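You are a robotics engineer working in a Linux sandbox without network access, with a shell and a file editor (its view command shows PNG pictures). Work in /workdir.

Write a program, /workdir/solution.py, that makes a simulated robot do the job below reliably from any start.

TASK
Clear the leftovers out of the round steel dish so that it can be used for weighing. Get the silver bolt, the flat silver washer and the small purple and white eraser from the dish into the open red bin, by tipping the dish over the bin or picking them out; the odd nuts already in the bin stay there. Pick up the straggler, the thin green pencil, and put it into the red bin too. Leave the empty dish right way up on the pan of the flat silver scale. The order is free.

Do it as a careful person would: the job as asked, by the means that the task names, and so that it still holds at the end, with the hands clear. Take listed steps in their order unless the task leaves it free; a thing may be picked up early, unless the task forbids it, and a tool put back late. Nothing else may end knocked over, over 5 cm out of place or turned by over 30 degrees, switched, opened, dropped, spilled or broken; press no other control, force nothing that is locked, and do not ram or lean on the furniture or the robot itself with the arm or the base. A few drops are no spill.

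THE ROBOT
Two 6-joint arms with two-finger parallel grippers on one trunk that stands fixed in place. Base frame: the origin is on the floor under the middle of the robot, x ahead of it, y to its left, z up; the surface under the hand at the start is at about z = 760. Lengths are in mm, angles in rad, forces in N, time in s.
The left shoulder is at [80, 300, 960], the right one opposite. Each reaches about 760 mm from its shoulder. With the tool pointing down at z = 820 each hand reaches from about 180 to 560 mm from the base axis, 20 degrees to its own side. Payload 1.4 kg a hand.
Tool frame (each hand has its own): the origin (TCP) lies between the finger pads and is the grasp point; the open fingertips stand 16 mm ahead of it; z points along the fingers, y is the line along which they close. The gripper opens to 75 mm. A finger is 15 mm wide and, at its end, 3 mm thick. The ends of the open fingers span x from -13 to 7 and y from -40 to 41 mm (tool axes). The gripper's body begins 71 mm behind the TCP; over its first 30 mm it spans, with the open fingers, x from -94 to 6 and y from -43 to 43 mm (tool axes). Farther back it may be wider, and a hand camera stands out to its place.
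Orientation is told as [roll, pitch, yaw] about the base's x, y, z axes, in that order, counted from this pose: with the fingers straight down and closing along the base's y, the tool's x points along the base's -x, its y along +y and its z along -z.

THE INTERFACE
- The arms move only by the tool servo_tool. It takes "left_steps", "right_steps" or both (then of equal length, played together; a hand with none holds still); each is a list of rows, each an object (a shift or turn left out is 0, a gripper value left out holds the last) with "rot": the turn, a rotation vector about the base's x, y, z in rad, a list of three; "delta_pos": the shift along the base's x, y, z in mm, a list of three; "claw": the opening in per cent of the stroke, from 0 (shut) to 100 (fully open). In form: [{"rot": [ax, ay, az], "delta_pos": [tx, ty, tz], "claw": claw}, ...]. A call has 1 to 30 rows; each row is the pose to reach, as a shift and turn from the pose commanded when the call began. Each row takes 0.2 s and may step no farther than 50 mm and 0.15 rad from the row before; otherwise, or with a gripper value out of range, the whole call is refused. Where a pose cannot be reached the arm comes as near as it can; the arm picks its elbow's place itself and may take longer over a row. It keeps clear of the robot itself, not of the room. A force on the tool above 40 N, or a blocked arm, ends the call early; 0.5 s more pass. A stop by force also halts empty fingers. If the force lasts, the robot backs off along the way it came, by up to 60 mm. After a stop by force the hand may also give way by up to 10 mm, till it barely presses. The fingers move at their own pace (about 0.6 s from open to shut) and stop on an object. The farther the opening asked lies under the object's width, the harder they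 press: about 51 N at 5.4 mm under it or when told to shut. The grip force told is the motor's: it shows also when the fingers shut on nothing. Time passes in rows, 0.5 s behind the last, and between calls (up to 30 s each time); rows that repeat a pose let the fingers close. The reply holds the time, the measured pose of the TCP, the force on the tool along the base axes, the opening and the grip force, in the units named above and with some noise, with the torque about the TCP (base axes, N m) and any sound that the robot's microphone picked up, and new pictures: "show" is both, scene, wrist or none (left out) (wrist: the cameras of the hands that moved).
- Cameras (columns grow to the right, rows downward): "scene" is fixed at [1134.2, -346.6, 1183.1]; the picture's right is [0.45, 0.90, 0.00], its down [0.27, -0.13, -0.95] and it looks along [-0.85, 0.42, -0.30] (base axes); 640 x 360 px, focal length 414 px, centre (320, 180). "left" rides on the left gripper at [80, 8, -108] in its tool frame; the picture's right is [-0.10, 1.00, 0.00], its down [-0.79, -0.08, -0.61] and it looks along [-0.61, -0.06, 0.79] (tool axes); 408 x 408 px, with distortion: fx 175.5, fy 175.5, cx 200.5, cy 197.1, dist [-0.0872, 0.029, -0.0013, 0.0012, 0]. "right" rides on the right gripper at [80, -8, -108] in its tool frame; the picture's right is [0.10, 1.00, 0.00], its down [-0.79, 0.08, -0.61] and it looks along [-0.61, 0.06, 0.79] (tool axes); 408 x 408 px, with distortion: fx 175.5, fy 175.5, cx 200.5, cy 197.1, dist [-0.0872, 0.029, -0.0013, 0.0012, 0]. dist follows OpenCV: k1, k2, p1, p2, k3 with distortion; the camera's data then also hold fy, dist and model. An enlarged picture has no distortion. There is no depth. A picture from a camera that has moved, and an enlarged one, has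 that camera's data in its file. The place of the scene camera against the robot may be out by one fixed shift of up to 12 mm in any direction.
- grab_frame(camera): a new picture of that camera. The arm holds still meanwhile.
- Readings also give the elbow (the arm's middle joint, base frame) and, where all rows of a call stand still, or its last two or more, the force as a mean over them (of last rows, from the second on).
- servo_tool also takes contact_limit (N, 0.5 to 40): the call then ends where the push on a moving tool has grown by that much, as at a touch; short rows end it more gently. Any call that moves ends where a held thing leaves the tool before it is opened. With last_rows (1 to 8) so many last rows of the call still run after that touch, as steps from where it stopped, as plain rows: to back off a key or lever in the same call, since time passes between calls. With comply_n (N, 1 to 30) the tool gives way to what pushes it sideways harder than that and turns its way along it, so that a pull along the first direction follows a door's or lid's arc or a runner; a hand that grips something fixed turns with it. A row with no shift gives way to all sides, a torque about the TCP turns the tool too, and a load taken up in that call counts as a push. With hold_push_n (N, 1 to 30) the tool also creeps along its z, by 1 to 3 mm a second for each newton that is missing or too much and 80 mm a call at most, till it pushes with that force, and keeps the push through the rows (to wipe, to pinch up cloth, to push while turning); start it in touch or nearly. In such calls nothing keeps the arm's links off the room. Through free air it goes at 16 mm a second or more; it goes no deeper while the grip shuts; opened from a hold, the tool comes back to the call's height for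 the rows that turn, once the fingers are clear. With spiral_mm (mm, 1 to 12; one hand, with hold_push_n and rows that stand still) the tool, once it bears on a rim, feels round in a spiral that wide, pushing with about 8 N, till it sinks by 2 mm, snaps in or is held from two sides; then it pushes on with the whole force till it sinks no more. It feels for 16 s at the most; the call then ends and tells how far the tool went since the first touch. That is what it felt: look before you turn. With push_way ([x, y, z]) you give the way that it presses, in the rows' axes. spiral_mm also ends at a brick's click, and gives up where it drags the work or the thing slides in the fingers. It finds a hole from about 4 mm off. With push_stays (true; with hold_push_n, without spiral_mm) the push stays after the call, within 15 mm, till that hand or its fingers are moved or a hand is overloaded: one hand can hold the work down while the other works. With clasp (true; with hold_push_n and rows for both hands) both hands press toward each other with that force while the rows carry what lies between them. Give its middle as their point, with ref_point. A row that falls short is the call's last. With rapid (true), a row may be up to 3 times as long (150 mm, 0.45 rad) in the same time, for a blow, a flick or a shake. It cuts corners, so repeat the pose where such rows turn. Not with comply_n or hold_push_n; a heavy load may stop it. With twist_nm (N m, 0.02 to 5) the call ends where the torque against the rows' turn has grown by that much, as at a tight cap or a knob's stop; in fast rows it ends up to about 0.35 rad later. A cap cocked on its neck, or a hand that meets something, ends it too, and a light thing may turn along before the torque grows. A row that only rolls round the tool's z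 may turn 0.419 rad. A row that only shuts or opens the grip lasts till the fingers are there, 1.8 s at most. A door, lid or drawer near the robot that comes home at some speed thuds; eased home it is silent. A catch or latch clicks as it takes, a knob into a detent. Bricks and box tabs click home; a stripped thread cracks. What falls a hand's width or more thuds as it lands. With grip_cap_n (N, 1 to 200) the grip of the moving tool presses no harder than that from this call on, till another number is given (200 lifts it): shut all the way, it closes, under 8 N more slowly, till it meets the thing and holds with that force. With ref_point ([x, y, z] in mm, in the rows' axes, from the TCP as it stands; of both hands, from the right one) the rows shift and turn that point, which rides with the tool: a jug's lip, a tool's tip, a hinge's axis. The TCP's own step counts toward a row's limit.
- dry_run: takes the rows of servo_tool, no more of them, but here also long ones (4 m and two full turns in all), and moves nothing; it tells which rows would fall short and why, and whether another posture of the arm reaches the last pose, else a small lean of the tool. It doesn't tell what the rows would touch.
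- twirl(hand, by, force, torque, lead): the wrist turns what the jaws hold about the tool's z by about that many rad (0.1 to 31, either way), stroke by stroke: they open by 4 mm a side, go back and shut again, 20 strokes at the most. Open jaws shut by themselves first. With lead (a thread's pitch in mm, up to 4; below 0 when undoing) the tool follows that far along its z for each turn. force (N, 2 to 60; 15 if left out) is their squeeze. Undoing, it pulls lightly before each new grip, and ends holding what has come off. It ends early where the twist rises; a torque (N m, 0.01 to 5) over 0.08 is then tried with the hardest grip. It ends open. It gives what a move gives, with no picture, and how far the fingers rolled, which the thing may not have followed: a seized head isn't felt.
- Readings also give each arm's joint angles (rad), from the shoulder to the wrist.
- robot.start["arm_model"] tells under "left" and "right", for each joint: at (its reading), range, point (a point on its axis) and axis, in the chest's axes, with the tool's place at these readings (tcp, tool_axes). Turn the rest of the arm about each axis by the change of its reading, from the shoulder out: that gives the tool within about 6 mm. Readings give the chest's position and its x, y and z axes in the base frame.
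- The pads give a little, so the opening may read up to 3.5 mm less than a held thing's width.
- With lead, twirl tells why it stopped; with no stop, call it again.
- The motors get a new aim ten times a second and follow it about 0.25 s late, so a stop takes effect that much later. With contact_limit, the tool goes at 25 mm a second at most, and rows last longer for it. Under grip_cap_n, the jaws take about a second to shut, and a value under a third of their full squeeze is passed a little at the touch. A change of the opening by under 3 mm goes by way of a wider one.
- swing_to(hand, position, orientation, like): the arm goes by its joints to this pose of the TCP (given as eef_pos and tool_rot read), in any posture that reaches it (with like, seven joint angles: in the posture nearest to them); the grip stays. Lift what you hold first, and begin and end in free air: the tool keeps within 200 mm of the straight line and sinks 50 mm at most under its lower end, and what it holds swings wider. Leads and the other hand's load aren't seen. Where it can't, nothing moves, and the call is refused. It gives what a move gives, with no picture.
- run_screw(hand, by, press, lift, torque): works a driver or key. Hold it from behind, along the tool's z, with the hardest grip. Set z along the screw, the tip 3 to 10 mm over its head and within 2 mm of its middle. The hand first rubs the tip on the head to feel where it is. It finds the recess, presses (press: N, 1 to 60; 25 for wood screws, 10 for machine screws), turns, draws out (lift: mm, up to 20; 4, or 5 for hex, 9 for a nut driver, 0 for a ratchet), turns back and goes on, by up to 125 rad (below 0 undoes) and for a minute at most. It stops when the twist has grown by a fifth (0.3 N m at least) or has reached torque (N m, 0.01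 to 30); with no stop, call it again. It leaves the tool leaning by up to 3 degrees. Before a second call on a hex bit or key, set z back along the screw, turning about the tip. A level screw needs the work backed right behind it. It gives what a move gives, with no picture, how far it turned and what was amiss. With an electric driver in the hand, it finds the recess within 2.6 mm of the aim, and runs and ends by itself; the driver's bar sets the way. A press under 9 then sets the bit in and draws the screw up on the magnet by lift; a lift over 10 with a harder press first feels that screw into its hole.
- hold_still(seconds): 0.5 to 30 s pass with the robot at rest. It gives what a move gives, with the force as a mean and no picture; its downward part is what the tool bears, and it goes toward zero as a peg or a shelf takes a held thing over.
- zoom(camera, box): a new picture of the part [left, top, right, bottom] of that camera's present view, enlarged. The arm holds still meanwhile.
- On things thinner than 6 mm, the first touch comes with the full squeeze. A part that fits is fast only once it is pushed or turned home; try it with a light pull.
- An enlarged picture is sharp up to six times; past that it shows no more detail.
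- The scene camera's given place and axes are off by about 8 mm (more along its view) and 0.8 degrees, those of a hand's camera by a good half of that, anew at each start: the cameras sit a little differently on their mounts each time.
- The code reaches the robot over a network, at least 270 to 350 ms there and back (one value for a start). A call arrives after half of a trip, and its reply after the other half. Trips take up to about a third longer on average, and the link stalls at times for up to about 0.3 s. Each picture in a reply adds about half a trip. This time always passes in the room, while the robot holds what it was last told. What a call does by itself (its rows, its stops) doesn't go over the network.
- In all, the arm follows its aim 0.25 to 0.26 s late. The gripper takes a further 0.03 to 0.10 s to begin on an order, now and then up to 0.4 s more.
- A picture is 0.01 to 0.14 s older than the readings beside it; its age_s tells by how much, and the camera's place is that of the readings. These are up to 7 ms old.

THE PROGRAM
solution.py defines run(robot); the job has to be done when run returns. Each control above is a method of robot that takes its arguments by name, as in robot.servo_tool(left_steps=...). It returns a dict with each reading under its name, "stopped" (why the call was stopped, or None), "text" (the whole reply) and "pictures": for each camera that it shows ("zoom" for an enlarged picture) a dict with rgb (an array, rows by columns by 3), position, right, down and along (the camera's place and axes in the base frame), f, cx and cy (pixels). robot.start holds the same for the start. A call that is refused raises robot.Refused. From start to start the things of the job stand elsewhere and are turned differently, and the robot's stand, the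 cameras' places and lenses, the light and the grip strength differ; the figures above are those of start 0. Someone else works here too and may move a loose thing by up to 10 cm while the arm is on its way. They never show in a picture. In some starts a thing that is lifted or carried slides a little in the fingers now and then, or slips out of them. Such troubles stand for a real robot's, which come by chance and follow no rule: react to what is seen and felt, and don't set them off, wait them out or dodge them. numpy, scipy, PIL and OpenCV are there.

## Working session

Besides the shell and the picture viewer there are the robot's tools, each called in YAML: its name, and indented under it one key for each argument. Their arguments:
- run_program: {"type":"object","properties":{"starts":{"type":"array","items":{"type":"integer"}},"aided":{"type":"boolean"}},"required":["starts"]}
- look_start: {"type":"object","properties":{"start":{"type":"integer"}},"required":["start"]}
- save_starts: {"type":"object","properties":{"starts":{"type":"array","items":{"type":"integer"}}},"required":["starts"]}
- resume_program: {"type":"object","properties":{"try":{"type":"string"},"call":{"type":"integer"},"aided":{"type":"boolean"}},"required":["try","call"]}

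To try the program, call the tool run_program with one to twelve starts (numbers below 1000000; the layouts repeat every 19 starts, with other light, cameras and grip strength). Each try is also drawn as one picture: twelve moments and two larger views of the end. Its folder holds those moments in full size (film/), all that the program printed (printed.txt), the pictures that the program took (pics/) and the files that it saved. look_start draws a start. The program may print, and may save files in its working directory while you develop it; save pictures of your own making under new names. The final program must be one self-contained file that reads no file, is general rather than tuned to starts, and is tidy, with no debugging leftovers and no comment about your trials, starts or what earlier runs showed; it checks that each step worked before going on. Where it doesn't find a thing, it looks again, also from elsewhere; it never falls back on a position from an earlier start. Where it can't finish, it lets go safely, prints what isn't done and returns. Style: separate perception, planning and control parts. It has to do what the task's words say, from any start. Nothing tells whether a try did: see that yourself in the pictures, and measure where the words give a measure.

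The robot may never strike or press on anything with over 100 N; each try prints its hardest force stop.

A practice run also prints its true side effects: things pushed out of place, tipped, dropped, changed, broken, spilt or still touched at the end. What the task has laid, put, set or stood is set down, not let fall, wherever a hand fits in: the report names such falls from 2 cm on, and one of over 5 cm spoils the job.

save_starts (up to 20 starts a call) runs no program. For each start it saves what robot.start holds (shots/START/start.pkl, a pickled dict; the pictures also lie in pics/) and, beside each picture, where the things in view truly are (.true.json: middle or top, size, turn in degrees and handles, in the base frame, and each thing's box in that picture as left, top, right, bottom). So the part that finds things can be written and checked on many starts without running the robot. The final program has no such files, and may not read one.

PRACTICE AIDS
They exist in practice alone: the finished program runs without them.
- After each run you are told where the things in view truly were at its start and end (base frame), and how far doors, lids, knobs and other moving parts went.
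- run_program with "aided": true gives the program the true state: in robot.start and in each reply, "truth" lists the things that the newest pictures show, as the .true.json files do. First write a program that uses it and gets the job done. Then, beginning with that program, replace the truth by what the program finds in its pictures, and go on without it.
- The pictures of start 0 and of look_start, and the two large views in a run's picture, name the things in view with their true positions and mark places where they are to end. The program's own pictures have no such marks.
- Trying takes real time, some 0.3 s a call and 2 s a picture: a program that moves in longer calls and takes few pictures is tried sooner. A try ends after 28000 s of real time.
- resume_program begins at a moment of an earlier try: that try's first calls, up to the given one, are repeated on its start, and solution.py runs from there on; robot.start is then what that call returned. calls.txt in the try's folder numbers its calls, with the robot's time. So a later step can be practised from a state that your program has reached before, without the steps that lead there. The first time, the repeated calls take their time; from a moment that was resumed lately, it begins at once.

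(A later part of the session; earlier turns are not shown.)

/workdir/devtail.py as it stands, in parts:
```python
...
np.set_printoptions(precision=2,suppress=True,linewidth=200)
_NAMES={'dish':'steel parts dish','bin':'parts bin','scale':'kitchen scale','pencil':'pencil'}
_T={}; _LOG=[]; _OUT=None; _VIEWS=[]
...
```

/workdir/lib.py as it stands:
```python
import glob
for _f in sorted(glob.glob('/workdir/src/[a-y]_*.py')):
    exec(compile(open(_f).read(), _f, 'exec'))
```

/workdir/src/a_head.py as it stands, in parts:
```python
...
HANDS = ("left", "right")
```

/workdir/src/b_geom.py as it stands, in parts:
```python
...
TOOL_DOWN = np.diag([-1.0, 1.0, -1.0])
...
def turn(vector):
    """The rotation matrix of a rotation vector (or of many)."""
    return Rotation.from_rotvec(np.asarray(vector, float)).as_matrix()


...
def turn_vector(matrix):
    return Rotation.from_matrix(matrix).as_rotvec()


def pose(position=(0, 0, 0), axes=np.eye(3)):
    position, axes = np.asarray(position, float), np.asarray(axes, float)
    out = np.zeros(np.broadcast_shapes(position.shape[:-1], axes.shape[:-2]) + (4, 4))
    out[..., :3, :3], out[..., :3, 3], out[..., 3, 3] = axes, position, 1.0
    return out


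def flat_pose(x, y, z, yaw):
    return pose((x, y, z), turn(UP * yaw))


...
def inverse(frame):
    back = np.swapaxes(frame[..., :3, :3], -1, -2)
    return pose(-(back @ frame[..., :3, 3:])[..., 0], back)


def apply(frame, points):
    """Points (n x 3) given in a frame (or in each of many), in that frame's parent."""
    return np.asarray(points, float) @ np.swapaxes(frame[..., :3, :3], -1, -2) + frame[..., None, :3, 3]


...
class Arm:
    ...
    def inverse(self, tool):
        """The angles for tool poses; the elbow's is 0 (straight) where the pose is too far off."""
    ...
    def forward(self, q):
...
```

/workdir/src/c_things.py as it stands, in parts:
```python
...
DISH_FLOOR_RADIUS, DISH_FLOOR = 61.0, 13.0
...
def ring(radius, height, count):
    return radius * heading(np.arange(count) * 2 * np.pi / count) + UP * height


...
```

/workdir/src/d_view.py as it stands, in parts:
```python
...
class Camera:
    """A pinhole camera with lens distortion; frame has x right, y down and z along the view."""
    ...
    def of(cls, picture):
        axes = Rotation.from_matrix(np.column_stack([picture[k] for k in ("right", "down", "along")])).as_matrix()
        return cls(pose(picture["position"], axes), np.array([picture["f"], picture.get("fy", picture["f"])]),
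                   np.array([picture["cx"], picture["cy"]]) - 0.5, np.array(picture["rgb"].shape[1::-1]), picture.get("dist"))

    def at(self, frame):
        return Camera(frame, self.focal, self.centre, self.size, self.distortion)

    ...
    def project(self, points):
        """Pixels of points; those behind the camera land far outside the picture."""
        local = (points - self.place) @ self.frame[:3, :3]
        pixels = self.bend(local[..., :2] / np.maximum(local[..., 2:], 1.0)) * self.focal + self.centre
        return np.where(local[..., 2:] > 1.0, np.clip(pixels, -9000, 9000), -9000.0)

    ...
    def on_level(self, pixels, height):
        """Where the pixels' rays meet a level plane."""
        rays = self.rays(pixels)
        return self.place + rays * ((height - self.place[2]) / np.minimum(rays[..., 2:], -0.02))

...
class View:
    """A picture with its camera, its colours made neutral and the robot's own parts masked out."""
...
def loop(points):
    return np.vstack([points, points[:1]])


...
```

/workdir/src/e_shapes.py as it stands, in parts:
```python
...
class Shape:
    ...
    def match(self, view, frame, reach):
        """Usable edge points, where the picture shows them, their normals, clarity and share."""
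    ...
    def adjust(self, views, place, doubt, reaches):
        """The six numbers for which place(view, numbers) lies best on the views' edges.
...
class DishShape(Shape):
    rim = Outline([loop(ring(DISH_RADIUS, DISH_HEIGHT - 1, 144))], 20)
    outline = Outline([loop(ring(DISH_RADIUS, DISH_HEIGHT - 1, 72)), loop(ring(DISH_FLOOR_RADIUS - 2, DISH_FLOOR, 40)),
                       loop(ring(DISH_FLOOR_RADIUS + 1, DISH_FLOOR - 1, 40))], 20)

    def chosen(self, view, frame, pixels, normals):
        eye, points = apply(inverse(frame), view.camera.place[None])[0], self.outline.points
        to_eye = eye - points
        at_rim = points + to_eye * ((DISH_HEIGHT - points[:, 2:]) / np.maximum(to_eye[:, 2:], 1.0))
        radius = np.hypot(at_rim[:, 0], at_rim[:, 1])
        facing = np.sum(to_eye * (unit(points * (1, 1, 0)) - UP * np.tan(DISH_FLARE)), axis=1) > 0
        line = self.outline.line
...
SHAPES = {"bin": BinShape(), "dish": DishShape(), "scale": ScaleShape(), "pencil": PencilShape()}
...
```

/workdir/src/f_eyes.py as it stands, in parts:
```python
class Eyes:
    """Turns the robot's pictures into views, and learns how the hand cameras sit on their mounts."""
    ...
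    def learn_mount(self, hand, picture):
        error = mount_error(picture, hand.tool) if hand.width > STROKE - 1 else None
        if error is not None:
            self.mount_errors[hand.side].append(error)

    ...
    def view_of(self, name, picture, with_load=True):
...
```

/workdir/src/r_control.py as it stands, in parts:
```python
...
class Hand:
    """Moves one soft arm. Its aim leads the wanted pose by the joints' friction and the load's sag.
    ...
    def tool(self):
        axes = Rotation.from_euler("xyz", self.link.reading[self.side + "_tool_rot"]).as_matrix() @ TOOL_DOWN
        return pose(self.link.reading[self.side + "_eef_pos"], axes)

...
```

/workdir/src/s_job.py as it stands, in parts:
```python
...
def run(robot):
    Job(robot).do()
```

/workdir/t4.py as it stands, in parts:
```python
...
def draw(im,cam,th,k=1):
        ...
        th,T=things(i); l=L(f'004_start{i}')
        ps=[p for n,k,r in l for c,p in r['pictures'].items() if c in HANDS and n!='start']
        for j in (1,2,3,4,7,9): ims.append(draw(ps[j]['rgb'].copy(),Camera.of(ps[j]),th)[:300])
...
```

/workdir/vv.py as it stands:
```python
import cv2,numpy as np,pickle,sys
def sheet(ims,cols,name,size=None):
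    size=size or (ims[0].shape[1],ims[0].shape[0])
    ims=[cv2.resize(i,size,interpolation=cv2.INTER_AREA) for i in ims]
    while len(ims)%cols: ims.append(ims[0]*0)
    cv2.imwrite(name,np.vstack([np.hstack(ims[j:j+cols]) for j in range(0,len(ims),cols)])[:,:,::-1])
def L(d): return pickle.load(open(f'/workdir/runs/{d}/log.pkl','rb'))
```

```bash
cd /workdir && for i in 5 7 9 ; do echo "== $i"; grep -v '^  File\|^    [a-zA-Z_~^]\|^Traceback\|^real\|^   *[~^]\| hold ' runs/008_start$i/out.txt | cut -c1-130; done; cat > dbg.py <<'E'
from lib import *
from vv import *
import t4
np.set_printoptions(precision=2,suppress=True,linewidth=200)
NAMES={'dish':'steel parts dish','bin':'parts bin','scale':'kitchen scale','pencil':'pencil'}
def V(run): return pickle.load(open(f'/workdir/runs/{run}/views.pkl','rb'))
def pic(l,n): 
    ps=l[n][2]['pictures']; k=list(ps)[0]; return k,ps[k]
def rp(r,h): return pose(r[h+'_eef_pos'],Rotation.from_euler('xyz',r[h+'_tool_rot']).as_matrix()@TOOL_DOWN)
def shot(run,n,rows=300):
    l=L(run); c,p=pic(l,n); im=p['rgb'].copy()
    for m,name,cf,sg in V(run):
        if m==n and sg:
            f=sg[0]
            if c in HANDS:
                piv=rp(l[n][2],c)[:3,3]; sp=turn(-sg[3]); f=pose(piv-sp@piv,sp)@f
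            t4.draw(im,Camera.of(p).at(cf),{name:f})
    im=im[:rows]; cv2.putText(im,f'{run[-7:]}:{n}',(3,12),0,.45,(255,255,0)); return im
def show(items,cols=4,name='v/a.png',rows=260): sheet([shot(r,n,rows) for r,n in items],cols,name)
E
python - <<'E'
from dbg import *
R='008_start%d'
show([(R%1,8),(R%1,12),(R%1,15),(R%2,18),(R%3,17),(R%3,37),(R%3,39),(R%8,8),(R%8,12),(R%8,15),(R%8,18),(R%10,14),(R%2,36),(R%2,38),(R%2,41),(R%2,12)])
E
```

```text
== 5
  6  15.4 spot bin [472. 373. 745.] yaw -154 w0.65 s0.91 tilt [-2.7 -1.3] | err [ 13.  -1. -15.] -1
  8  20.6 spot pencil [ 502. -124.  760.] yaw 158 w1.00 s1.00 tilt [0. 0.] | err [5. 1. 0.] -1
  8  20.6 pencil plan -0.34
 11  26.6 spot pencil [ 510. -137.  760.] yaw -22 w0.89 s1.00 tilt [0. 0.] | err [ 13. -12.   0.] 179
 13  28.5 spot pencil [ 507. -137.  760.] yaw 159 w0.83 s1.00 tilt [0. 0.] | err [ 10. -12.   0.] -0
 17  35.6 down pencil [-0.06 -1.36  6.54] pencil[497, -125, 764] y159.0 t0
 18  37.7 shut pencil 6.0
 19  37.7 spot pencil 
 22  46.3 spot bin [473. 365. 751.] yaw -154 w0.59 s0.91 tilt [-5.2 -2.3] | err [14. -9. -9.] -1
 22  46.3 into bin -0.09 [-0.09 -0.04 -0.  ]
 26  58.8 met 13.77
 32  71.8 spot bin [471. 373. 745.] yaw -154 w0.60 s0.92 tilt [-2.4 -1.1] | err [ 12.  -1. -15.] -1
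 34  77.6 spot scale [ 507. -277.  757.] yaw -90 w0.86 s1.00 tilt [-2.2  1.6] | err [  7. -10.  -3.] -0
 36  81.8 spot dish [520.  38. 760.] yaw -4 w0.69 s1.00 tilt [-0.1 -0.1] | err [-0.  5.  0.] 0
 36  81.8 dish plan -3.09
 38  88.0 spot dish [501.  70. 761.] yaw 2 w0.43 s0.96 tilt [-0.1  0.5] | err [-19.  37.   1.] 0
<run_path>.Setback: the dish is not under the hand

== 7
  7  20.0 spot bin [ 46. 574. 763.] yaw -46 w0.57 s0.94 tilt [ 0.7 -3.6] | err [16. -3.  3.] 3
  9  25.6 spot pencil [373. 324. 760.] yaw 49 w0.97 s1.00 tilt [0. 0.] | err [-4. -2.  0.] 1
  9  25.6 pencil plan -0.12
 11  29.7 spot pencil [376. 326. 760.] yaw 49 w0.92 s1.00 tilt [0. 0.] | err [-1. -0.  0.] 1
 15  37.0 down pencil [ 3.    0.55 -0.86] pencil[377, 326, 764] y48.0 t0
 16  39.1 shut pencil 6.1
 17  39.1 spot pencil [377. 321. 760.] yaw 48 w0.49 s0.50 tilt [0. 0.] | err [-2. -3.  0.] 0
 20  47.0 spot bin [ 41. 580. 763.] yaw -47 w0.61 s0.84 tilt [ 2.2 -3. ] | err [11.  3.  3.] 2
 20  47.0 into bin -0.3 [ 0.04 -0.05 -0.  ]
 25  60.9 met 4.17
 31  73.9 spot bin [ 44. 578. 759.] yaw -46 w0.60 s0.88 tilt [ 1.5 -3.5] | err [14.  1. -0.] 3
 33  80.0 spot scale [447. 193. 756.] yaw -44 w0.86 s1.00 tilt [ 0.2 -2.2] | err [ 4. -1. -4.] 1
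 35  84.1 spot dish [240. 415. 760.] yaw 0 w0.63 s1.00 tilt [0.6 1.7] | err [-5. -5. -0.] 0
 35  84.1 dish plan -1.9
 37  89.3 spot dish [247. 412. 765.] yaw 6 w0.69 s0.93 tilt [-1.9 -1.5] | err [ 2. -8.  5.] 0
 39  91.2 spot dish [247. 412. 766.] yaw -1 w0.68 s0.96 tilt [-1.2 -1.2] | err [ 2. -8.  6.] 0
 42  96.8 down dish [-0.02 -0.06 -0.36] s dish[245, 420, 781] y-45.0 t0
 43  98.8 shut dish 3.7
 45 101.1 held 0.57 [ 1.04 -2.58  0.33] [ 1.86 -4.86 -0.16] s dish[246, 412, 845] y-38.0 t7
 45 101.1 pour -1.11
 48 108.3 held 0.59 [-3.04 -0.37 -0.25] [ 2.64 -2.75 -0.05] s dish[-34, 532, 938] y-89.0 t23
    51 116.5 heard: thud, thud
    52 119.1 heard: thud
 53 120.9 poured
 56 127.0 held 0.63 [-0.93 -1.77 -0.25] [1.06 0.18 1.74] s dish[-33, 533, 940] y-89.0 t22
 58 133.5 held 0.54 [ 0.25 -0.52  3.81] [2.58 1.34 0.47] s dish[469, 214, 828] y137.0 t3
 58 133.5 place -0.58
 62 140.8 met 7.11
 64 144.4 released
 67 149.1 spot dish [473. 214. 768.] yaw 3 w0.64 s1.00 tilt [0.4 3.2] | err [-10.   3. -10.] 0
 69 154.8 spot bin [ 27. 574. 767.] yaw -48 w0.68 s1.00 tilt [ 2.1 -0.3] | err [-3. -3.  7.] 0
== 9
  6  16.3 spot bin [447. 394. 765.] yaw 88 w0.69 s0.97 tilt [-1.8  3.7] | err [-3.  3.  6.] -1
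  8  22.1 spot pencil [459.  37. 760.] yaw 155 w0.05 s1.00 tilt [0. 0.] | err [-29.   2.   0.] -1
 10  25.3 spot pencil [497.  20. 760.] yaw 156 w0.64 s0.50 tilt [0. 0.] | err [  9. -15.   0.] 0
 12  29.8 spot pencil [500.  23. 760.] yaw 157 w0.68 s1.00 tilt [0. 0.] | err [ 12. -12.   0.] 1
 12  29.8 pencil plan -0.59
 14  34.9 spot pencil [496.  25. 760.] yaw 155 w0.69 s1.00 tilt [0. 0.] | err [  8. -10.   0.] -1
 18  42.4 down pencil [ 1.06 -1.48  3.54] pencil[488, 35, 764] y156.0 t0
 19  44.7 shut pencil 6.3
 20  44.7 spot pencil [484.  30. 765.] yaw 155 w0.39 s0.50 tilt [0. 0.] | err [-4. -5.  5.] -0
 23  52.4 spot bin [451. 399. 764.] yaw 89 w0.61 s0.95 tilt [-1.9  2.2] | err [1. 8. 5.] -0
 23  52.4 into bin -0.45 [-0.03  0.04 -0.  ]
 28  65.0 met -11.16
 34  78.0 spot bin [448. 391. 765.] yaw 88 w0.65 s0.96 tilt [-1.8  3.5] | err [-2. -0.  5.] -1
 36  83.9 spot scale [ 505. -130.  767.] yaw -91 w0.65 s0.94 tilt [ 1.1 -0.4] | err [  5. -12.   7.] -1
 38  88.2 spot dish [531. 174. 764.] yaw -1 w0.60 s1.00 tilt [-0.1 -1.8] | err [11. -8.  4.] 0
 38  88.2 dish plan -1.75
 41  98.1 spot dish [557. 197. 769.] yaw -0 w0.54 s0.90 tilt [ 0.8 -0.1] | err [37. 15.  9.] 0
 41  98.1 dish plan -1.75
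 43 102.3 spot dish [522. 176. 771.] yaw 0 w0.61 s0.97 tilt [-0.4  0.7] | err [ 2. -6. 11.] 0
 43 102.3 dish plan -1.75
 46 108.0 spot dish [509. 176. 772.] yaw 2 w0.68 s0.95 tilt [-0.2  1.8] | err [-11.  -6.  12.] 0
 48 110.0 spot dish [509. 175. 772.] yaw -7 w0.67 s0.97 tilt [-0.3  1.9] | err [-11.  -7.  12.] 0
 51 115.6 down dish [ 0.45  0.53 -0.08] s dish[520, 182, 781] y-90.0 t0
 52 117.7 shut dish 3.1
 54 120.2 held 0.67 [-5.63 -0.44  2.56] [-4.96  0.79 -0.1 ] s dish[504, 172, 839] y-106.0 t7
 54 120.2 pour -0.86
 56 126.6 held 0.56 [-1.37 -0.01  1.12] [-0.46 -0.03 -1.66] s dish[405, 476, 960] y-177.0 t21
    59 134.7 heard: thud
 61 138.9 poured
 64 144.8 held 0.44 [ 2.27 -0.15  0.43] [ 1.18 23.87 -1.06] s dish[410, 472, 954] y-180.0 t24
<run_path>.Setback: no clear way for the left hand
Traceback (most recent call last):
  File "<stdin>", line 3, in <module>
  File "/workdir/dbg.py", line 19, in show
    def show(items,cols=4,name='v/a.png',rows=260): sheet([shot(r,n,rows) for r,n in items],cols,name)
                                                           ~~~~^^^^^^^^^^
  File "/workdir/dbg.py", line 16, in shot
    piv=rp(l[n][2],c)[:3,3]; sp=turn(-sg[3]); f=pose(piv-sp@piv,sp)@f
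        ~~^^^^^^^^^^^
  File "/workdir/dbg.py", line 9, in rp
    def rp(r,h): return pose(r[h+'_eef_pos'],Rotation.from_euler('xyz',r[h+'_tool_rot']).as_matrix()@TOOL_DOWN)
                             ~^^^^^^^^^^^^^^
KeyError: 'left_eef_pos'
```

View /workdir/v/a.png

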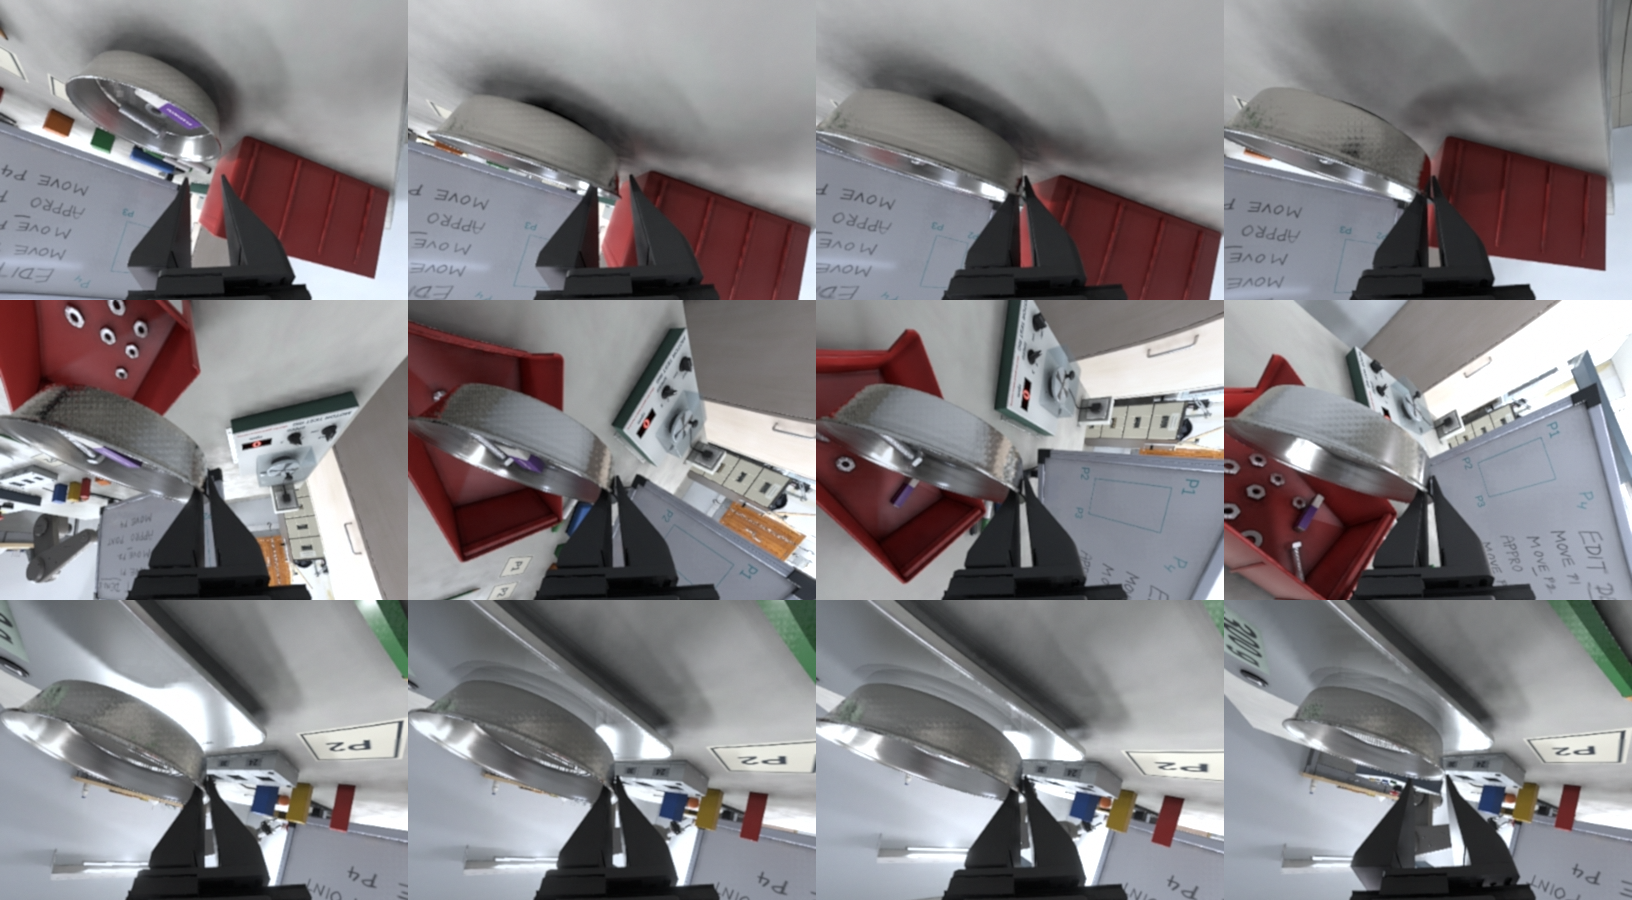

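```bash
cd /workdir && cat >> vv.py <<'E'
import functools
@functools.lru_cache(3)
def L(d):
    l=pickle.load(open(f'/workdir/runs/{d}/log.pkl','rb')); cur={}; out=[]
    for n,k,r in l:
        cur={**cur,**r}; out.append((n,k,cur))
    return out
E
python - <<'E'
from dbg import *
R='008_start%d'
show([(R%1,8),(R%1,12),(R%1,15),(R%2,18),(R%3,17),(R%3,37),(R%3,39),(R%8,8),(R%8,12),(R%8,15),(R%8,18),(R%10,14),(R%2,36),(R%2,38),(R%2,41),(R%5,38)])
E
```

```text
(no output)
```

View /workdir/v/a.png

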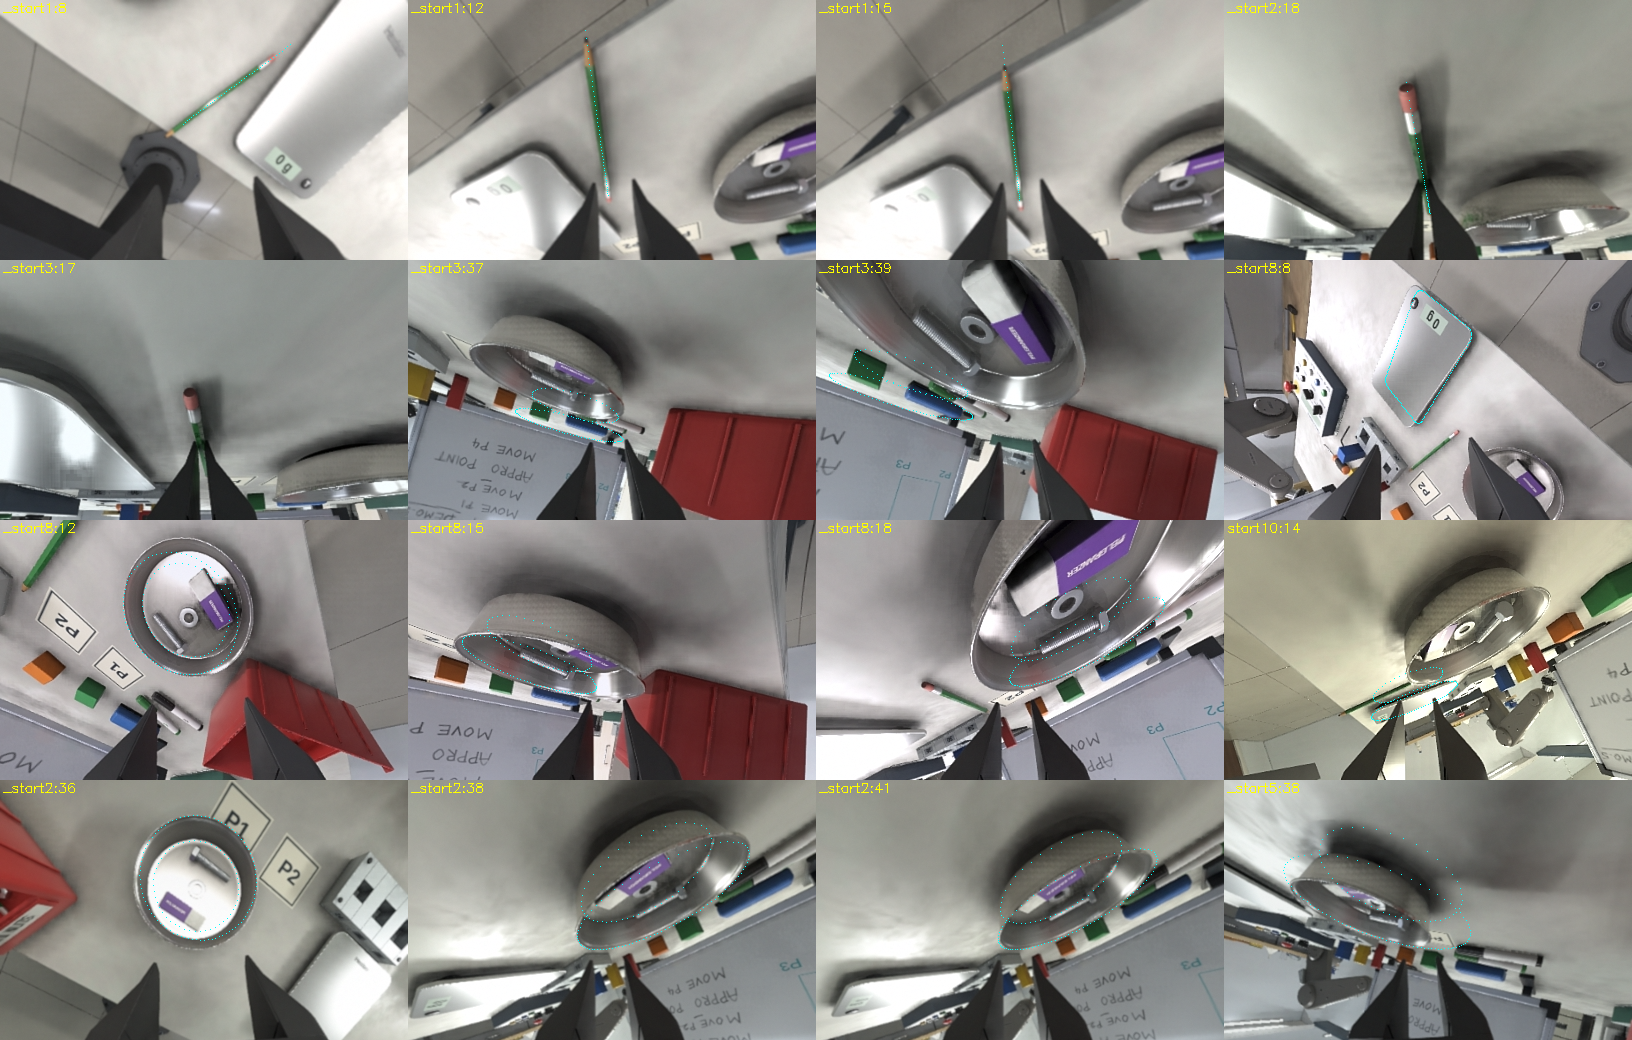

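```bash
cd /workdir && python - <<'E'
from dbg import *
ims=[]
for run in ('004_start1','004_start12'):
    l=L(run); z=[r['pictures']['zoom'] for n,k,r in l if n=='zoom']
    T={t['name']:t for t in l[0][2]['truth']}
    print(T['steel parts dish'],T['bolt'],T['washer'],T['eraser'],T['pencil'],T['parts bin'],sep='\n') if run=='004_start1' else 0
    ims+= [z[1]['rgb'],z[0]['rgb']]; print(z[1]['f'],z[1]['position'],z[1]['rgb'].shape)
sheet(ims,2,'v/a.png',(800,450))
E
```

```text
{'name': 'steel parts dish', 'centre': [520.0, 180.0, 781.0], 'size': [150.0, 146.0, 42.0], 'yaw': -90.0, 'tilt': 0, 'foot_top_z': [760.0, 802.0]}
{'name': 'bolt', 'centre': [555.0, 180.0, 783.0], 'size': [58.0, 20.0, 17.0], 'yaw': -90.0, 'tilt': 0, 'foot_top_z': [774.0, 791.0]}
{'name': 'washer', 'centre': [523.0, 180.0, 775.0], 'size': [24.0, 24.0, 3.0], 'yaw': -90.0, 'tilt': 0, 'foot_top_z': [774.0, 777.0]}
{'name': 'eraser', 'centre': [487.0, 180.0, 780.0], 'size': [62.0, 22.0, 12.0], 'yaw': -90.0, 'tilt': 0, 'foot_top_z': [774.0, 786.0]}
{'name': 'pencil', 'centre': [426.0, 14.0, 764.0], 'size': [172.0, 8.0, 8.0], 'yaw': 159.0, 'tilt': 0, 'foot_top_z': [760.0, 768.0]}
{'name': 'parts bin', 'centre': [483.0, 402.0, 822.0], 'size': [150.0, 235.0, 125.0], 'yaw': 1.0, 'tilt': 0, 'foot_top_z': [760.0, 885.0], 'handles': [[485.0, 288.0, 825.0]]}
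3244.3 [ 941.2 -473.4 1280.5] (360, 640, 3)
3145.4 [1122.9 -389.2 1219.2] (360, 640, 3)
```

View /workdir/v/a.png

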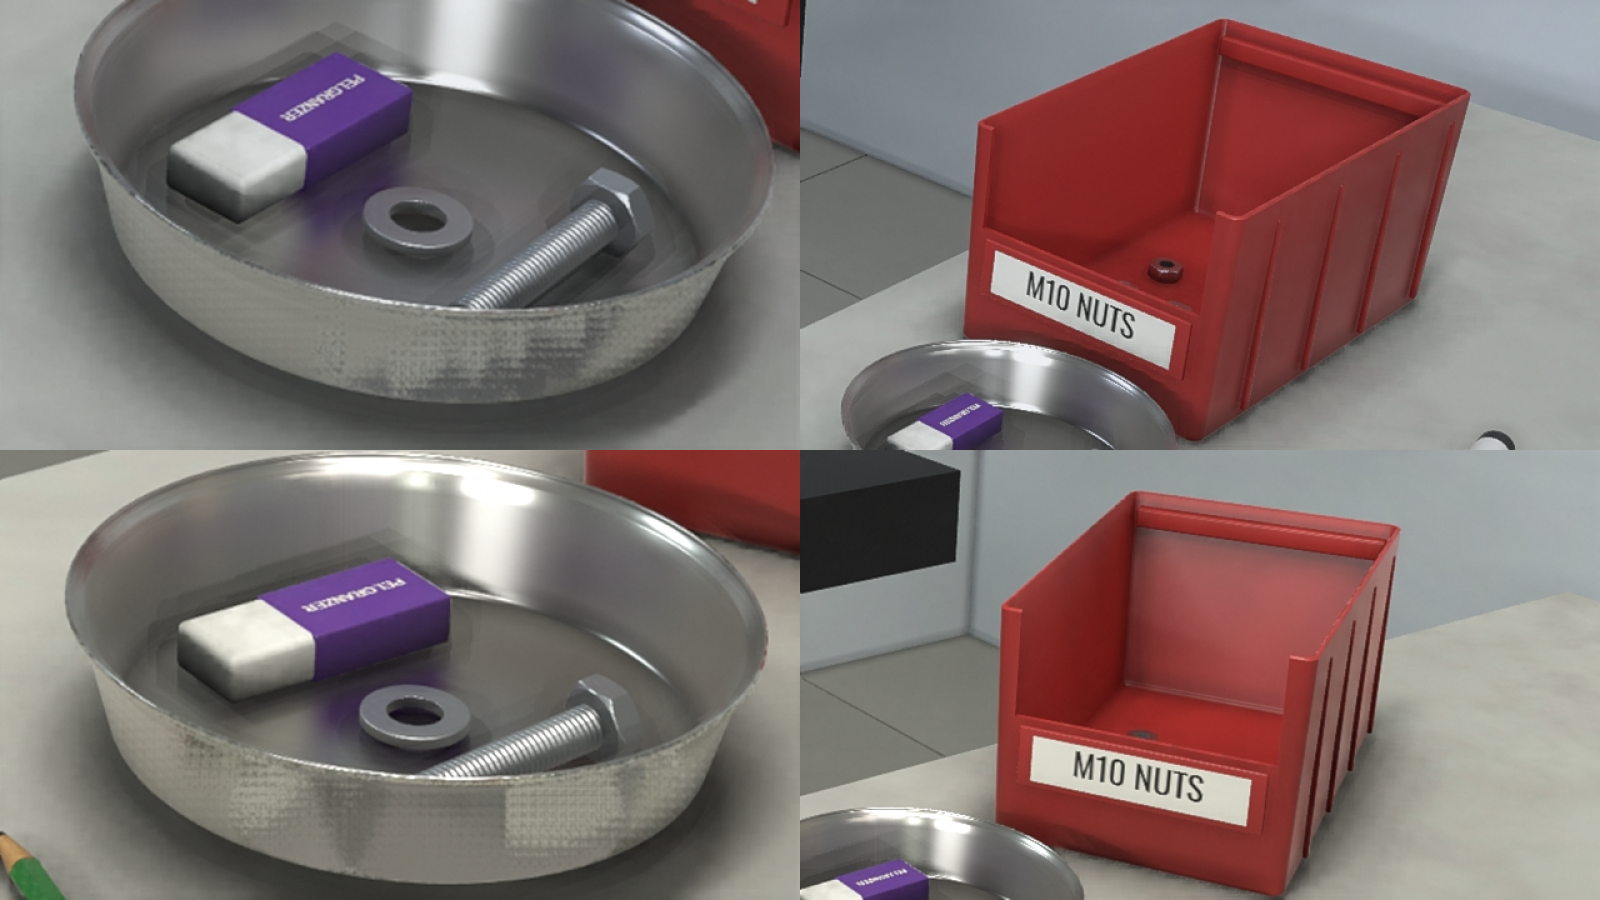

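```bash
cd /workdir && cat > t13.py <<'E'
from dbg import *
P={'004_start12':dict(rim=[(65,585),(768,650),(400,450),(400,779),(200,740),(600,760),(150,490),(680,530)],low=[(430,884),(200,830),(620,840),(118,760),(700,770)],floor=[(470,592),(600,630),(650,665),(690,710)],o=450),
   '004_start1':dict(rim=[(74,90),(775,165),(400,304),(200,252),(620,297),(640,8),(120,5)],low=[(470,403),(230,352),(630,368),(115,255),(700,305)],floor=[(420,80),(560,120),(680,205),(700,262)],o=0)}
ims=[]
for run,d in P.items():
    l=L(run); p=[r['pictures']['zoom'] for n,k,r in l if n=='zoom'][1]; cam=Camera.of(p)
    c=np.array([t for t in l[0][2]['truth'] if t['name']=='steel parts dish'][0]['centre'])
    px={k:(np.array(d[k])-(0,d['o'])+.5)/1.25-.5 for k in('rim','low','floor')}
    def res(x): return np.concatenate([np.linalg.norm(cam.on_level(px[k],z)[:,:2]-x[:2],axis=1)-r for k,r,z in(('rim',x[2],801.5),('low',x[3],x[4]),('floor',x[5],x[6]))])
    s=least_squares(res,[*c[:2],74,62,770,58,770]); print(run,s.x,s.fun.std())
    im=cv2.resize(p['rgb'],None,fx=1.25,fy=1.25); x=s.x
    for r,z in((x[2],801.5),(x[3],x[4]),(x[5],x[6])):
        for u in cam.project(ring(r,z,90)+(*x[:2],0)): cv2.circle(im,tuple(np.round((u+.5)*1.25-.5).astype(int).tolist()),1,(0,255,255),-1)
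    ims.append(im)
sheet(ims,2,'v/a.png')
E
python t13.py
```

```text
004_start12 [520.48 108.93  75.5   65.45 771.8   67.12 771.25] 1.3906596755071268
004_start1 [510.93 192.06  76.41  66.71 771.84  65.04 771.57] 0.6390695413839415
```

View /workdir/v/a.png

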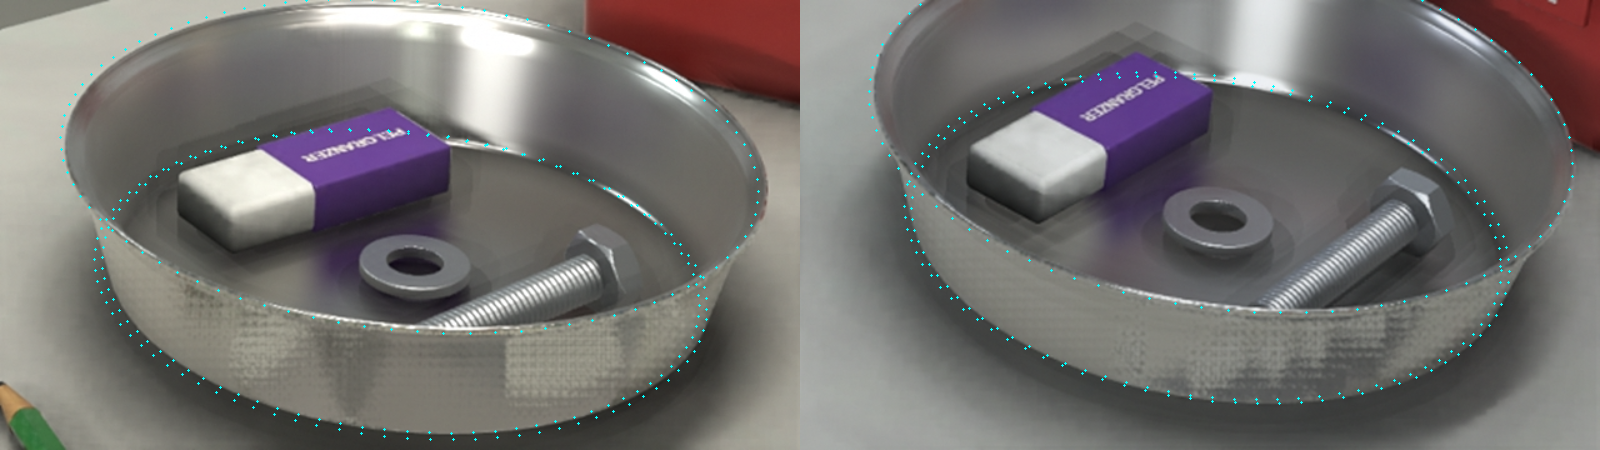

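```bash
cd /workdir && python - <<'E'
s=open('src/e_shapes.py').read()
s=s.replace('''loop(ring(DISH_FLOOR_RADIUS - 2, DISH_FLOOR, 40)),
                       loop(ring(DISH_FLOOR_RADIUS + 1, DISH_FLOOR - 1, 40))], 20)''','''loop(ring(62, 9, 40)),
                       loop(ring(63, 9, 40))], 20)''')
open('src/e_shapes.py','w').write(s)
E
cat > cal.py <<'E'
from dbg import *
class FL:
    def __init__(s,r): s.reading=r
def load(run):
    """yields (n, side, view, q, things, reading)"""
    l=L(run); link=FL(l[0][2]); hands={h:Hand(link,h) for h in HANDS}; eyes=Eyes(link,hands); T={}
    for n,(name,k,r) in enumerate(l):
        link.reading=r
        for c,p in r['pictures'].items():
            if c in HANDS and n: eyes.learn_mount(hands[c],p)
    out=[]
    for n,(name,k,r) in enumerate(l):
        link.reading=r
        for t in r.get('truth',[]): T[t['name']]=t
        for c,p in r['pictures'].items():
            if c in HANDS:
                th={}
                for nm,tn in NAMES.items():
                    t=T.get(tn)
                    if t and t['tilt']<2 and t['foot_top_z'][0]<780: th[nm]=flat_pose(*t['centre'][:2],t['foot_top_z'][0],np.radians(t['yaw']))
                out.append(dict(n=n,side=c,view=eyes.view_of(c,p),q=hands[c].angles,th=th,width=hands[c].width,arm=hands[c].arm,pic=p))
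    return out
def nudged(frame,x,pivot):
    spin=turn(x[:3]); return pose(spin@(frame[:3,3]-pivot)+pivot+x[3:],spin@frame[:3,:3])
def matches(d,cam,reach,names=('bin','dish','scale')):
    v=d['view']; c0=v.camera; v.camera=cam; M=[]
    for n in names:
        if n in d['th'] and np.linalg.norm(d['th'][n][:3,3]-cam.place)<560 and not(n=='dish' and 1<d['width']<10):
            m=SHAPES[n].match(v,d['th'][n],reach)
            if m: M.append((apply(d['th'][n],SHAPES[n].outline.points[m[0]]),m[1],m[2],m[3]))
    v.camera=c0
    return [np.concatenate(a) for a in zip(*M)] if M else None
def bundle(D,model,prior,reaches=(12,12,8,8,6,4,3,3,2)):
    x=np.zeros(len(prior))
    for reach in reaches:
        Ms=[(d,m) for d in D for m in [matches(d,model(d,x),reach)] if m]
        f=lambda x: np.concatenate([m[3]*np.sum((model(d,x).project(m[0])-m[1])*m[2],1) for d,m in Ms]+[x/prior*1.5])
        x=least_squares(f,x,loss='cauchy',f_scale=max(.7,reach/4),x_scale=prior,max_nfev=6).x
    return x
def joint_model(d,x):
    v=d['view']; arm=d['arm']; mount=inverse(v.tool)@v.camera.frame
    tool=arm.forward(d['q']+x[:6])
    return v.camera.at(tool@pose(x[9:12],np.eye(3))@mount@pose(axes=turn(x[6:9])))
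PRIOR=np.array([.02,.02,.02,.05,.05,.05,.01,.01,.01,2,2,2])
if __name__=='__main__':
  np.set_printoptions(precision=1,suppress=True,linewidth=200)
  for run in sys.argv[1:]:
    D=[d for d in load(run) if d['side']=='left' and d['n']]
    x=bundle(D,joint_model,PRIOR); print(run,'dq',np.degrees(x[:6]),'mount',np.degrees(x[6:9]),x[9:])
    ims=[]
    for d in D:
        cam=joint_model(d,x); piv=d['view'].pivot
        y=bundle([d],lambda d,y:cam.at(nudged(cam.frame,y,piv)),np.array([.02]*3+[8]*3),(5,4,3,2))
        m=matches(d,cam.at(nudged(cam.frame,y,piv)),2)
        e=d['arm'].forward(d['q']+x[:6]); t=d['view'].tool
        print('  %2d w%2.0f q'%(d['n'],d['width']),np.degrees(d['q']).round(0),'model',e[:3,3]-t[:3,3],np.degrees(turn_vector(e[:3,:3]@t[:3,:3].T)),'rest',y[3:],np.degrees(y[:3]),m and len(m[0]))
        ims.append(t4.draw(d['pic']['rgb'].copy(),cam,d['th'])[:260])
    sheet(ims,4,f'v/c{run[-2:]}.png')
E
python cal.py 008_start5 008_start9 004_start5
```

```text
008_start5 dq [ 0.3  2.6 -2.9  1.4 -0.9 -0.5] mount [ 0.3  0.1 -2. ] [  3.8   5.  -19.5]
   6 w75 q [ 14.   7.  69.  85.  -1. -44.] model [ 7.3  1.2 -0.8] [-1.2  0.9  0.5] rest [-6.1  0.3  0.6] [-0.  -1.1 -0.7] 125
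   8 w75 q [-31.  36.  69.  46. -11. -91.] model [ 5.8 -2.5 -7.2] [-0.2  1.6  0.3] rest [ 1.2  1.4 -1.6] [-0.7 -0.1 -0.6] 144
  11 w29 q [-48.  57.  44.  52.  13. -23.] model [  1.9  -1.3 -10.7] [0.1 1.4 0.3] rest [ 0.3  0.4 -0.6] [0.1 0.2 0. ] 180
  13 w29 q [-48.  62.  33.  57.  13. -23.] model [  1.3  -0.4 -11.3] [0.1 1.4 0.3] rest [ 1.7 -0.6 -0.8] [0.2 0.1 0.2] 178
  19 w 6 q [-48.  68.  32.  52.  14. -23.] model [  0.6   0.4 -11.9] [0.1 1.4 0.3] rest [-0.   1.8  3.8] [ 1.7 -0.6  0.1] 86
  22 w 6 q [ 15.   9.  69.  83.  -1. -44.] model [ 7.2  1.4 -1.2] [-1.2  0.8  0.5] rest [-9.8 11.2 -4.8] [-3.2 -2.8 -1.3] 133
  32 w75 q [ 14.  10.  67.  85.  -1. -44.] model [ 7.2  1.2 -1.4] [-1.2  0.9  0.5] rest [-7.1  1.5  0.3] [ 0.  -1.4 -0.3] 124
  34 w75 q [-48.  25.  65.  50.   1. -83.] model [ 5.4 -4.9 -6.3] [0.2 1.5 0.1] rest [ 0.5  4.4 -3.3] [-0.6 -0.3 -0.7] 184
  36 w75 q [-15.  36.  62.  68.  -8. -95.] model [ 5.9 -1.  -6.1] [-0.6  1.4  0.6] rest [ 1.7  2.1 -5.5] [-1.4  0.5 -0. ] 167
  38 w26 q [-17.  27. 105.  -1. -10. -15.] model [ 7.4 -2.2 -7.2] [-0.5  1.4 -0. ] rest [-3.5  0.1  2.9] [ 0.6 -1.3 -0.8] 169
008_start9 dq [ 1.7  1.  -2.9  3.9 -3.2  1.8] mount [-0.3 -0.  -1.5] [3.4 2.1 7.6]
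   6 w75 q [-7.  5. 75. 90. 12. 73.] model [-5.2  2.   3.4] [-2.6  2.6 -0.6] rest [ 6.6 -4.7 -1.6] [0.9 0.2 0.5] 171
   8 w75 q [-44.  34.  66.  65.   8.  96.] model [1.9 5.7 0.8] [-0.5  3.4 -0.8] rest [ 1.3 -7.1  1.1] [ 2.7 -0.1  0.2] 152
  10 w75 q [-59.  46.  66.  65.  39. 102.] model [ 5.5  6.3 -3.4] [1.  4.3 0.1] rest [-5.   6.6 -3.4] [-0.4 -2.1 -0.7] 234
  12 w75 q [-59.  48.  57.  64.  40.  21.] model [ 4.9  7.6 -0.3] [ 1.1  4.1 -0.3] rest [-4.1 -2.8 -5.9] [ 1.  -2.2 -0.3] 95
  14 w28 q [-32.  55.  44.  72.   1.  -9.] model [-0.6  8.4  5.3] [-1.4  3.2 -0.6] rest [ 2.9 -1.9 -0.6] [ 0.3 -0.9 -0.2] 165
  20 w 6 q [-33.  58.  49.  62.   1.  -7.] model [0.4 7.8 4.8] [-1.4  3.2 -0.6] rest [3.  0.1 0.1] [-0.2 -0.  -0.7] 78
  23 w 6 q [15.  1. 74. 88. -8. 72.] model [-5.1 -0.5  5.8] [-2.9  0.9 -0.9] rest [ 9.7 -0.3  0.5] [ 0.   2.1 -0. ] 128
  34 w75 q [-5. -3. 84. 84. 12. 95.] model [-4.6  1.1  3. ] [-2.5  2.5 -0.8] rest [ 4.5 -3.7 -2.5] [0.5 0.2 0.5] 153
  36 w75 q [-59.  52.  27.  86.  18. 103.] model [ 3.2  9.8 -1.9] [ 0.7  3.6 -0.8] rest [2.3 5.6 1. ] [-0.7  0.1  0. ] 163
  38 w75 q [-35.  48.  45.  81.  19.  65.] model [-0.8  8.6  0.6] [-1.1  3.8 -0.3] rest [-1.2 -5.4  2. ] [ 1.4 -0.  -0.9] 134
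  41 w26 q [-24.  17. 115.  13.  39. -65.] model [ 3.1  3.  -2.3] [-0.4  3.6 -1.2] rest [-0.8 -0.9 -1.5] [ 0.5 -0.3 -0.3] 135
  43 w26 q [-25.  24. 101.  32.  46. -83.] model [ 1.4  4.4 -2.3] [-0.9  4.  -0.7] rest [ 0.6  0.2 -0.6] [ 0.7 -0.8  0.2] 145
  46 w26 q [-24.  14. 118.  13.  39. -65.] model [ 3.1  2.7 -2.1] [-0.4  3.6 -1.3] rest [-0.2 -1.1 -1.4] [ 0.6 -0.4 -0.1] 148
  48 w26 q [-25.  12. 120.  14.  39. -66.] model [ 2.8  2.4 -1.9] [-0.4  3.6 -1.2] rest [-1.4 -1.8 -0. ] [0.6 0.5 2.2] 170
  54 w 3 q [-22.  11. 115.  18.  37. -63.] model [ 2.5  3.2 -1.3] [-0.5  3.5 -1.3] rest [-1.  -5.7  0.7] [-0.   0.2  0.5] 74
  56 w 2 q [ 38.  23.  59.  77. -27.  56.] model [-5.7  1.5  7.1] [-2.6 -0.6 -0.9] rest [-4.1  1.7 10.8] [0.3 0.3 1.3] 97
  64 w 2 q [ 36.  20.  62.  74. -24.  57.] model [-5.6  1.5  6.6] [-2.6 -0.4 -1. ] rest [-1.6 -1.6 -0.6] [-0.   0.3  1. ] 103
004_start5 dq [ 1.2  0.1  0.6 -1.1 -2.1 -2.2] mount [ 0.4 -0.   0.9] [  3.   -0.7 -10.1]
   1 w75 q [ 0.  4. 89. 88.  0.  0.] model [ 2.  -2.8 -3.4] [-2.1 -0.3  3.4] rest [ 2.5 -3.5 -2.9] [-0.   0.4  0.1] 163
   5 w75 q [-0. 28. 50. 97.  0.  0.] model [ 2.7 -0.3 -3.5] [-2.3 -0.3  3.2] rest [ 0.6 -0.1  0.9] [0.3 0.  0.3] 237
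   6 w75 q [  7.  29.  51.  96.   3. -42.] model [ 4.   0.9 -2.6] [-2.2 -0.7  3.2] rest [-1.8  0.9  2. ] [ 0.2 -0.3 -0.2] 143
   7 w75 q [ 1. 29. 52. 96. -3. 51.] model [ 0.8  0.5 -4.3] [-2.2 -0.2  3.3] rest [ 2.8 -2.3 -4.4] [ 0.1 -0.4 -0.2] 108
   8 w75 q [-14.  40.  46.  88.  -0.   1.] model [ 2.2  0.2 -3.6] [-2.3  0.3  3.2] rest [ 0.4 -1.6 -1.8] [ 0.4 -0.1  0.6] 139
   9 w75 q [-21.  48.  43.  78.  -0.  -1.] model [ 2.3  0.9 -3.5] [-2.4  0.6  3. ] rest [ 4.2 -0.4 -9.2] [-1.3  0.1 -0. ] 190
  10 w75 q [-13.  21.  65.  91.  31. -15.] model [ 1.2 -0.4 -7.1] [-2.4 -0.9  3. ] rest [ 0.2 -1.2  2.6] [0.2 0.3 0.1] 179
  11 w75 q [ 13.  21.  66.  92. -31.  15.] model [3.  0.6 0.1] [-2.3  0.3  3. ] rest [-4.9 -3.9  1.4] [ 0.3 -1.1 -0.1] 176
```

```bash
cd /workdir && cat > t14.py <<'E'
from dbg import *
ims=[]
for run in ('004_start1','004_start12','004_start5'):
    l=L(run); p=[r['pictures']['zoom'] for n,k,r in l if n=='zoom'][0]; cam=Camera.of(p)
    t=[t for t in l[0][2]['truth'] if t['name']=='parts bin'][0]; f=flat_pose(*t['centre'][:2],760,np.radians(t['yaw']))
    v=View(p,cam,[]); S=SHAPES['bin']
    x,sup,seen=S.adjust([v],lambda v,x:pose(cam.place-turn(x[...,:3])@cam.place+x[...,3:],turn(x[...,:3]))@f,np.array([.02,.02,.02,4,4,4]),(25,20,12,8,5,3))
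    g=pose(cam.place-turn(x[:3])@cam.place+x[3:],turn(x[:3]))@f; print(x,sup)
    im=cv2.resize(p['rgb'],None,fx=2,fy=2); t4.draw(im,cam,{'bin':g},2); c=int(cam.project(g[None,:3,3])[0,0]*2); ims.append(im[:,max(0,c-420):][:,:840])
sheet(ims[:2],2,'v/a.png')
E
python t14.py
```

```text
[ -0.01   0.02  -0.01 -10.57  17.76  -5.34] 0.45215356392728506
[ 0.   -0.01  0.   -7.18  7.59  0.92] 0.6248138605991969
[ 0.    0.02  0.01  3.31 -4.88 -1.17] 0.7038247132774843
```

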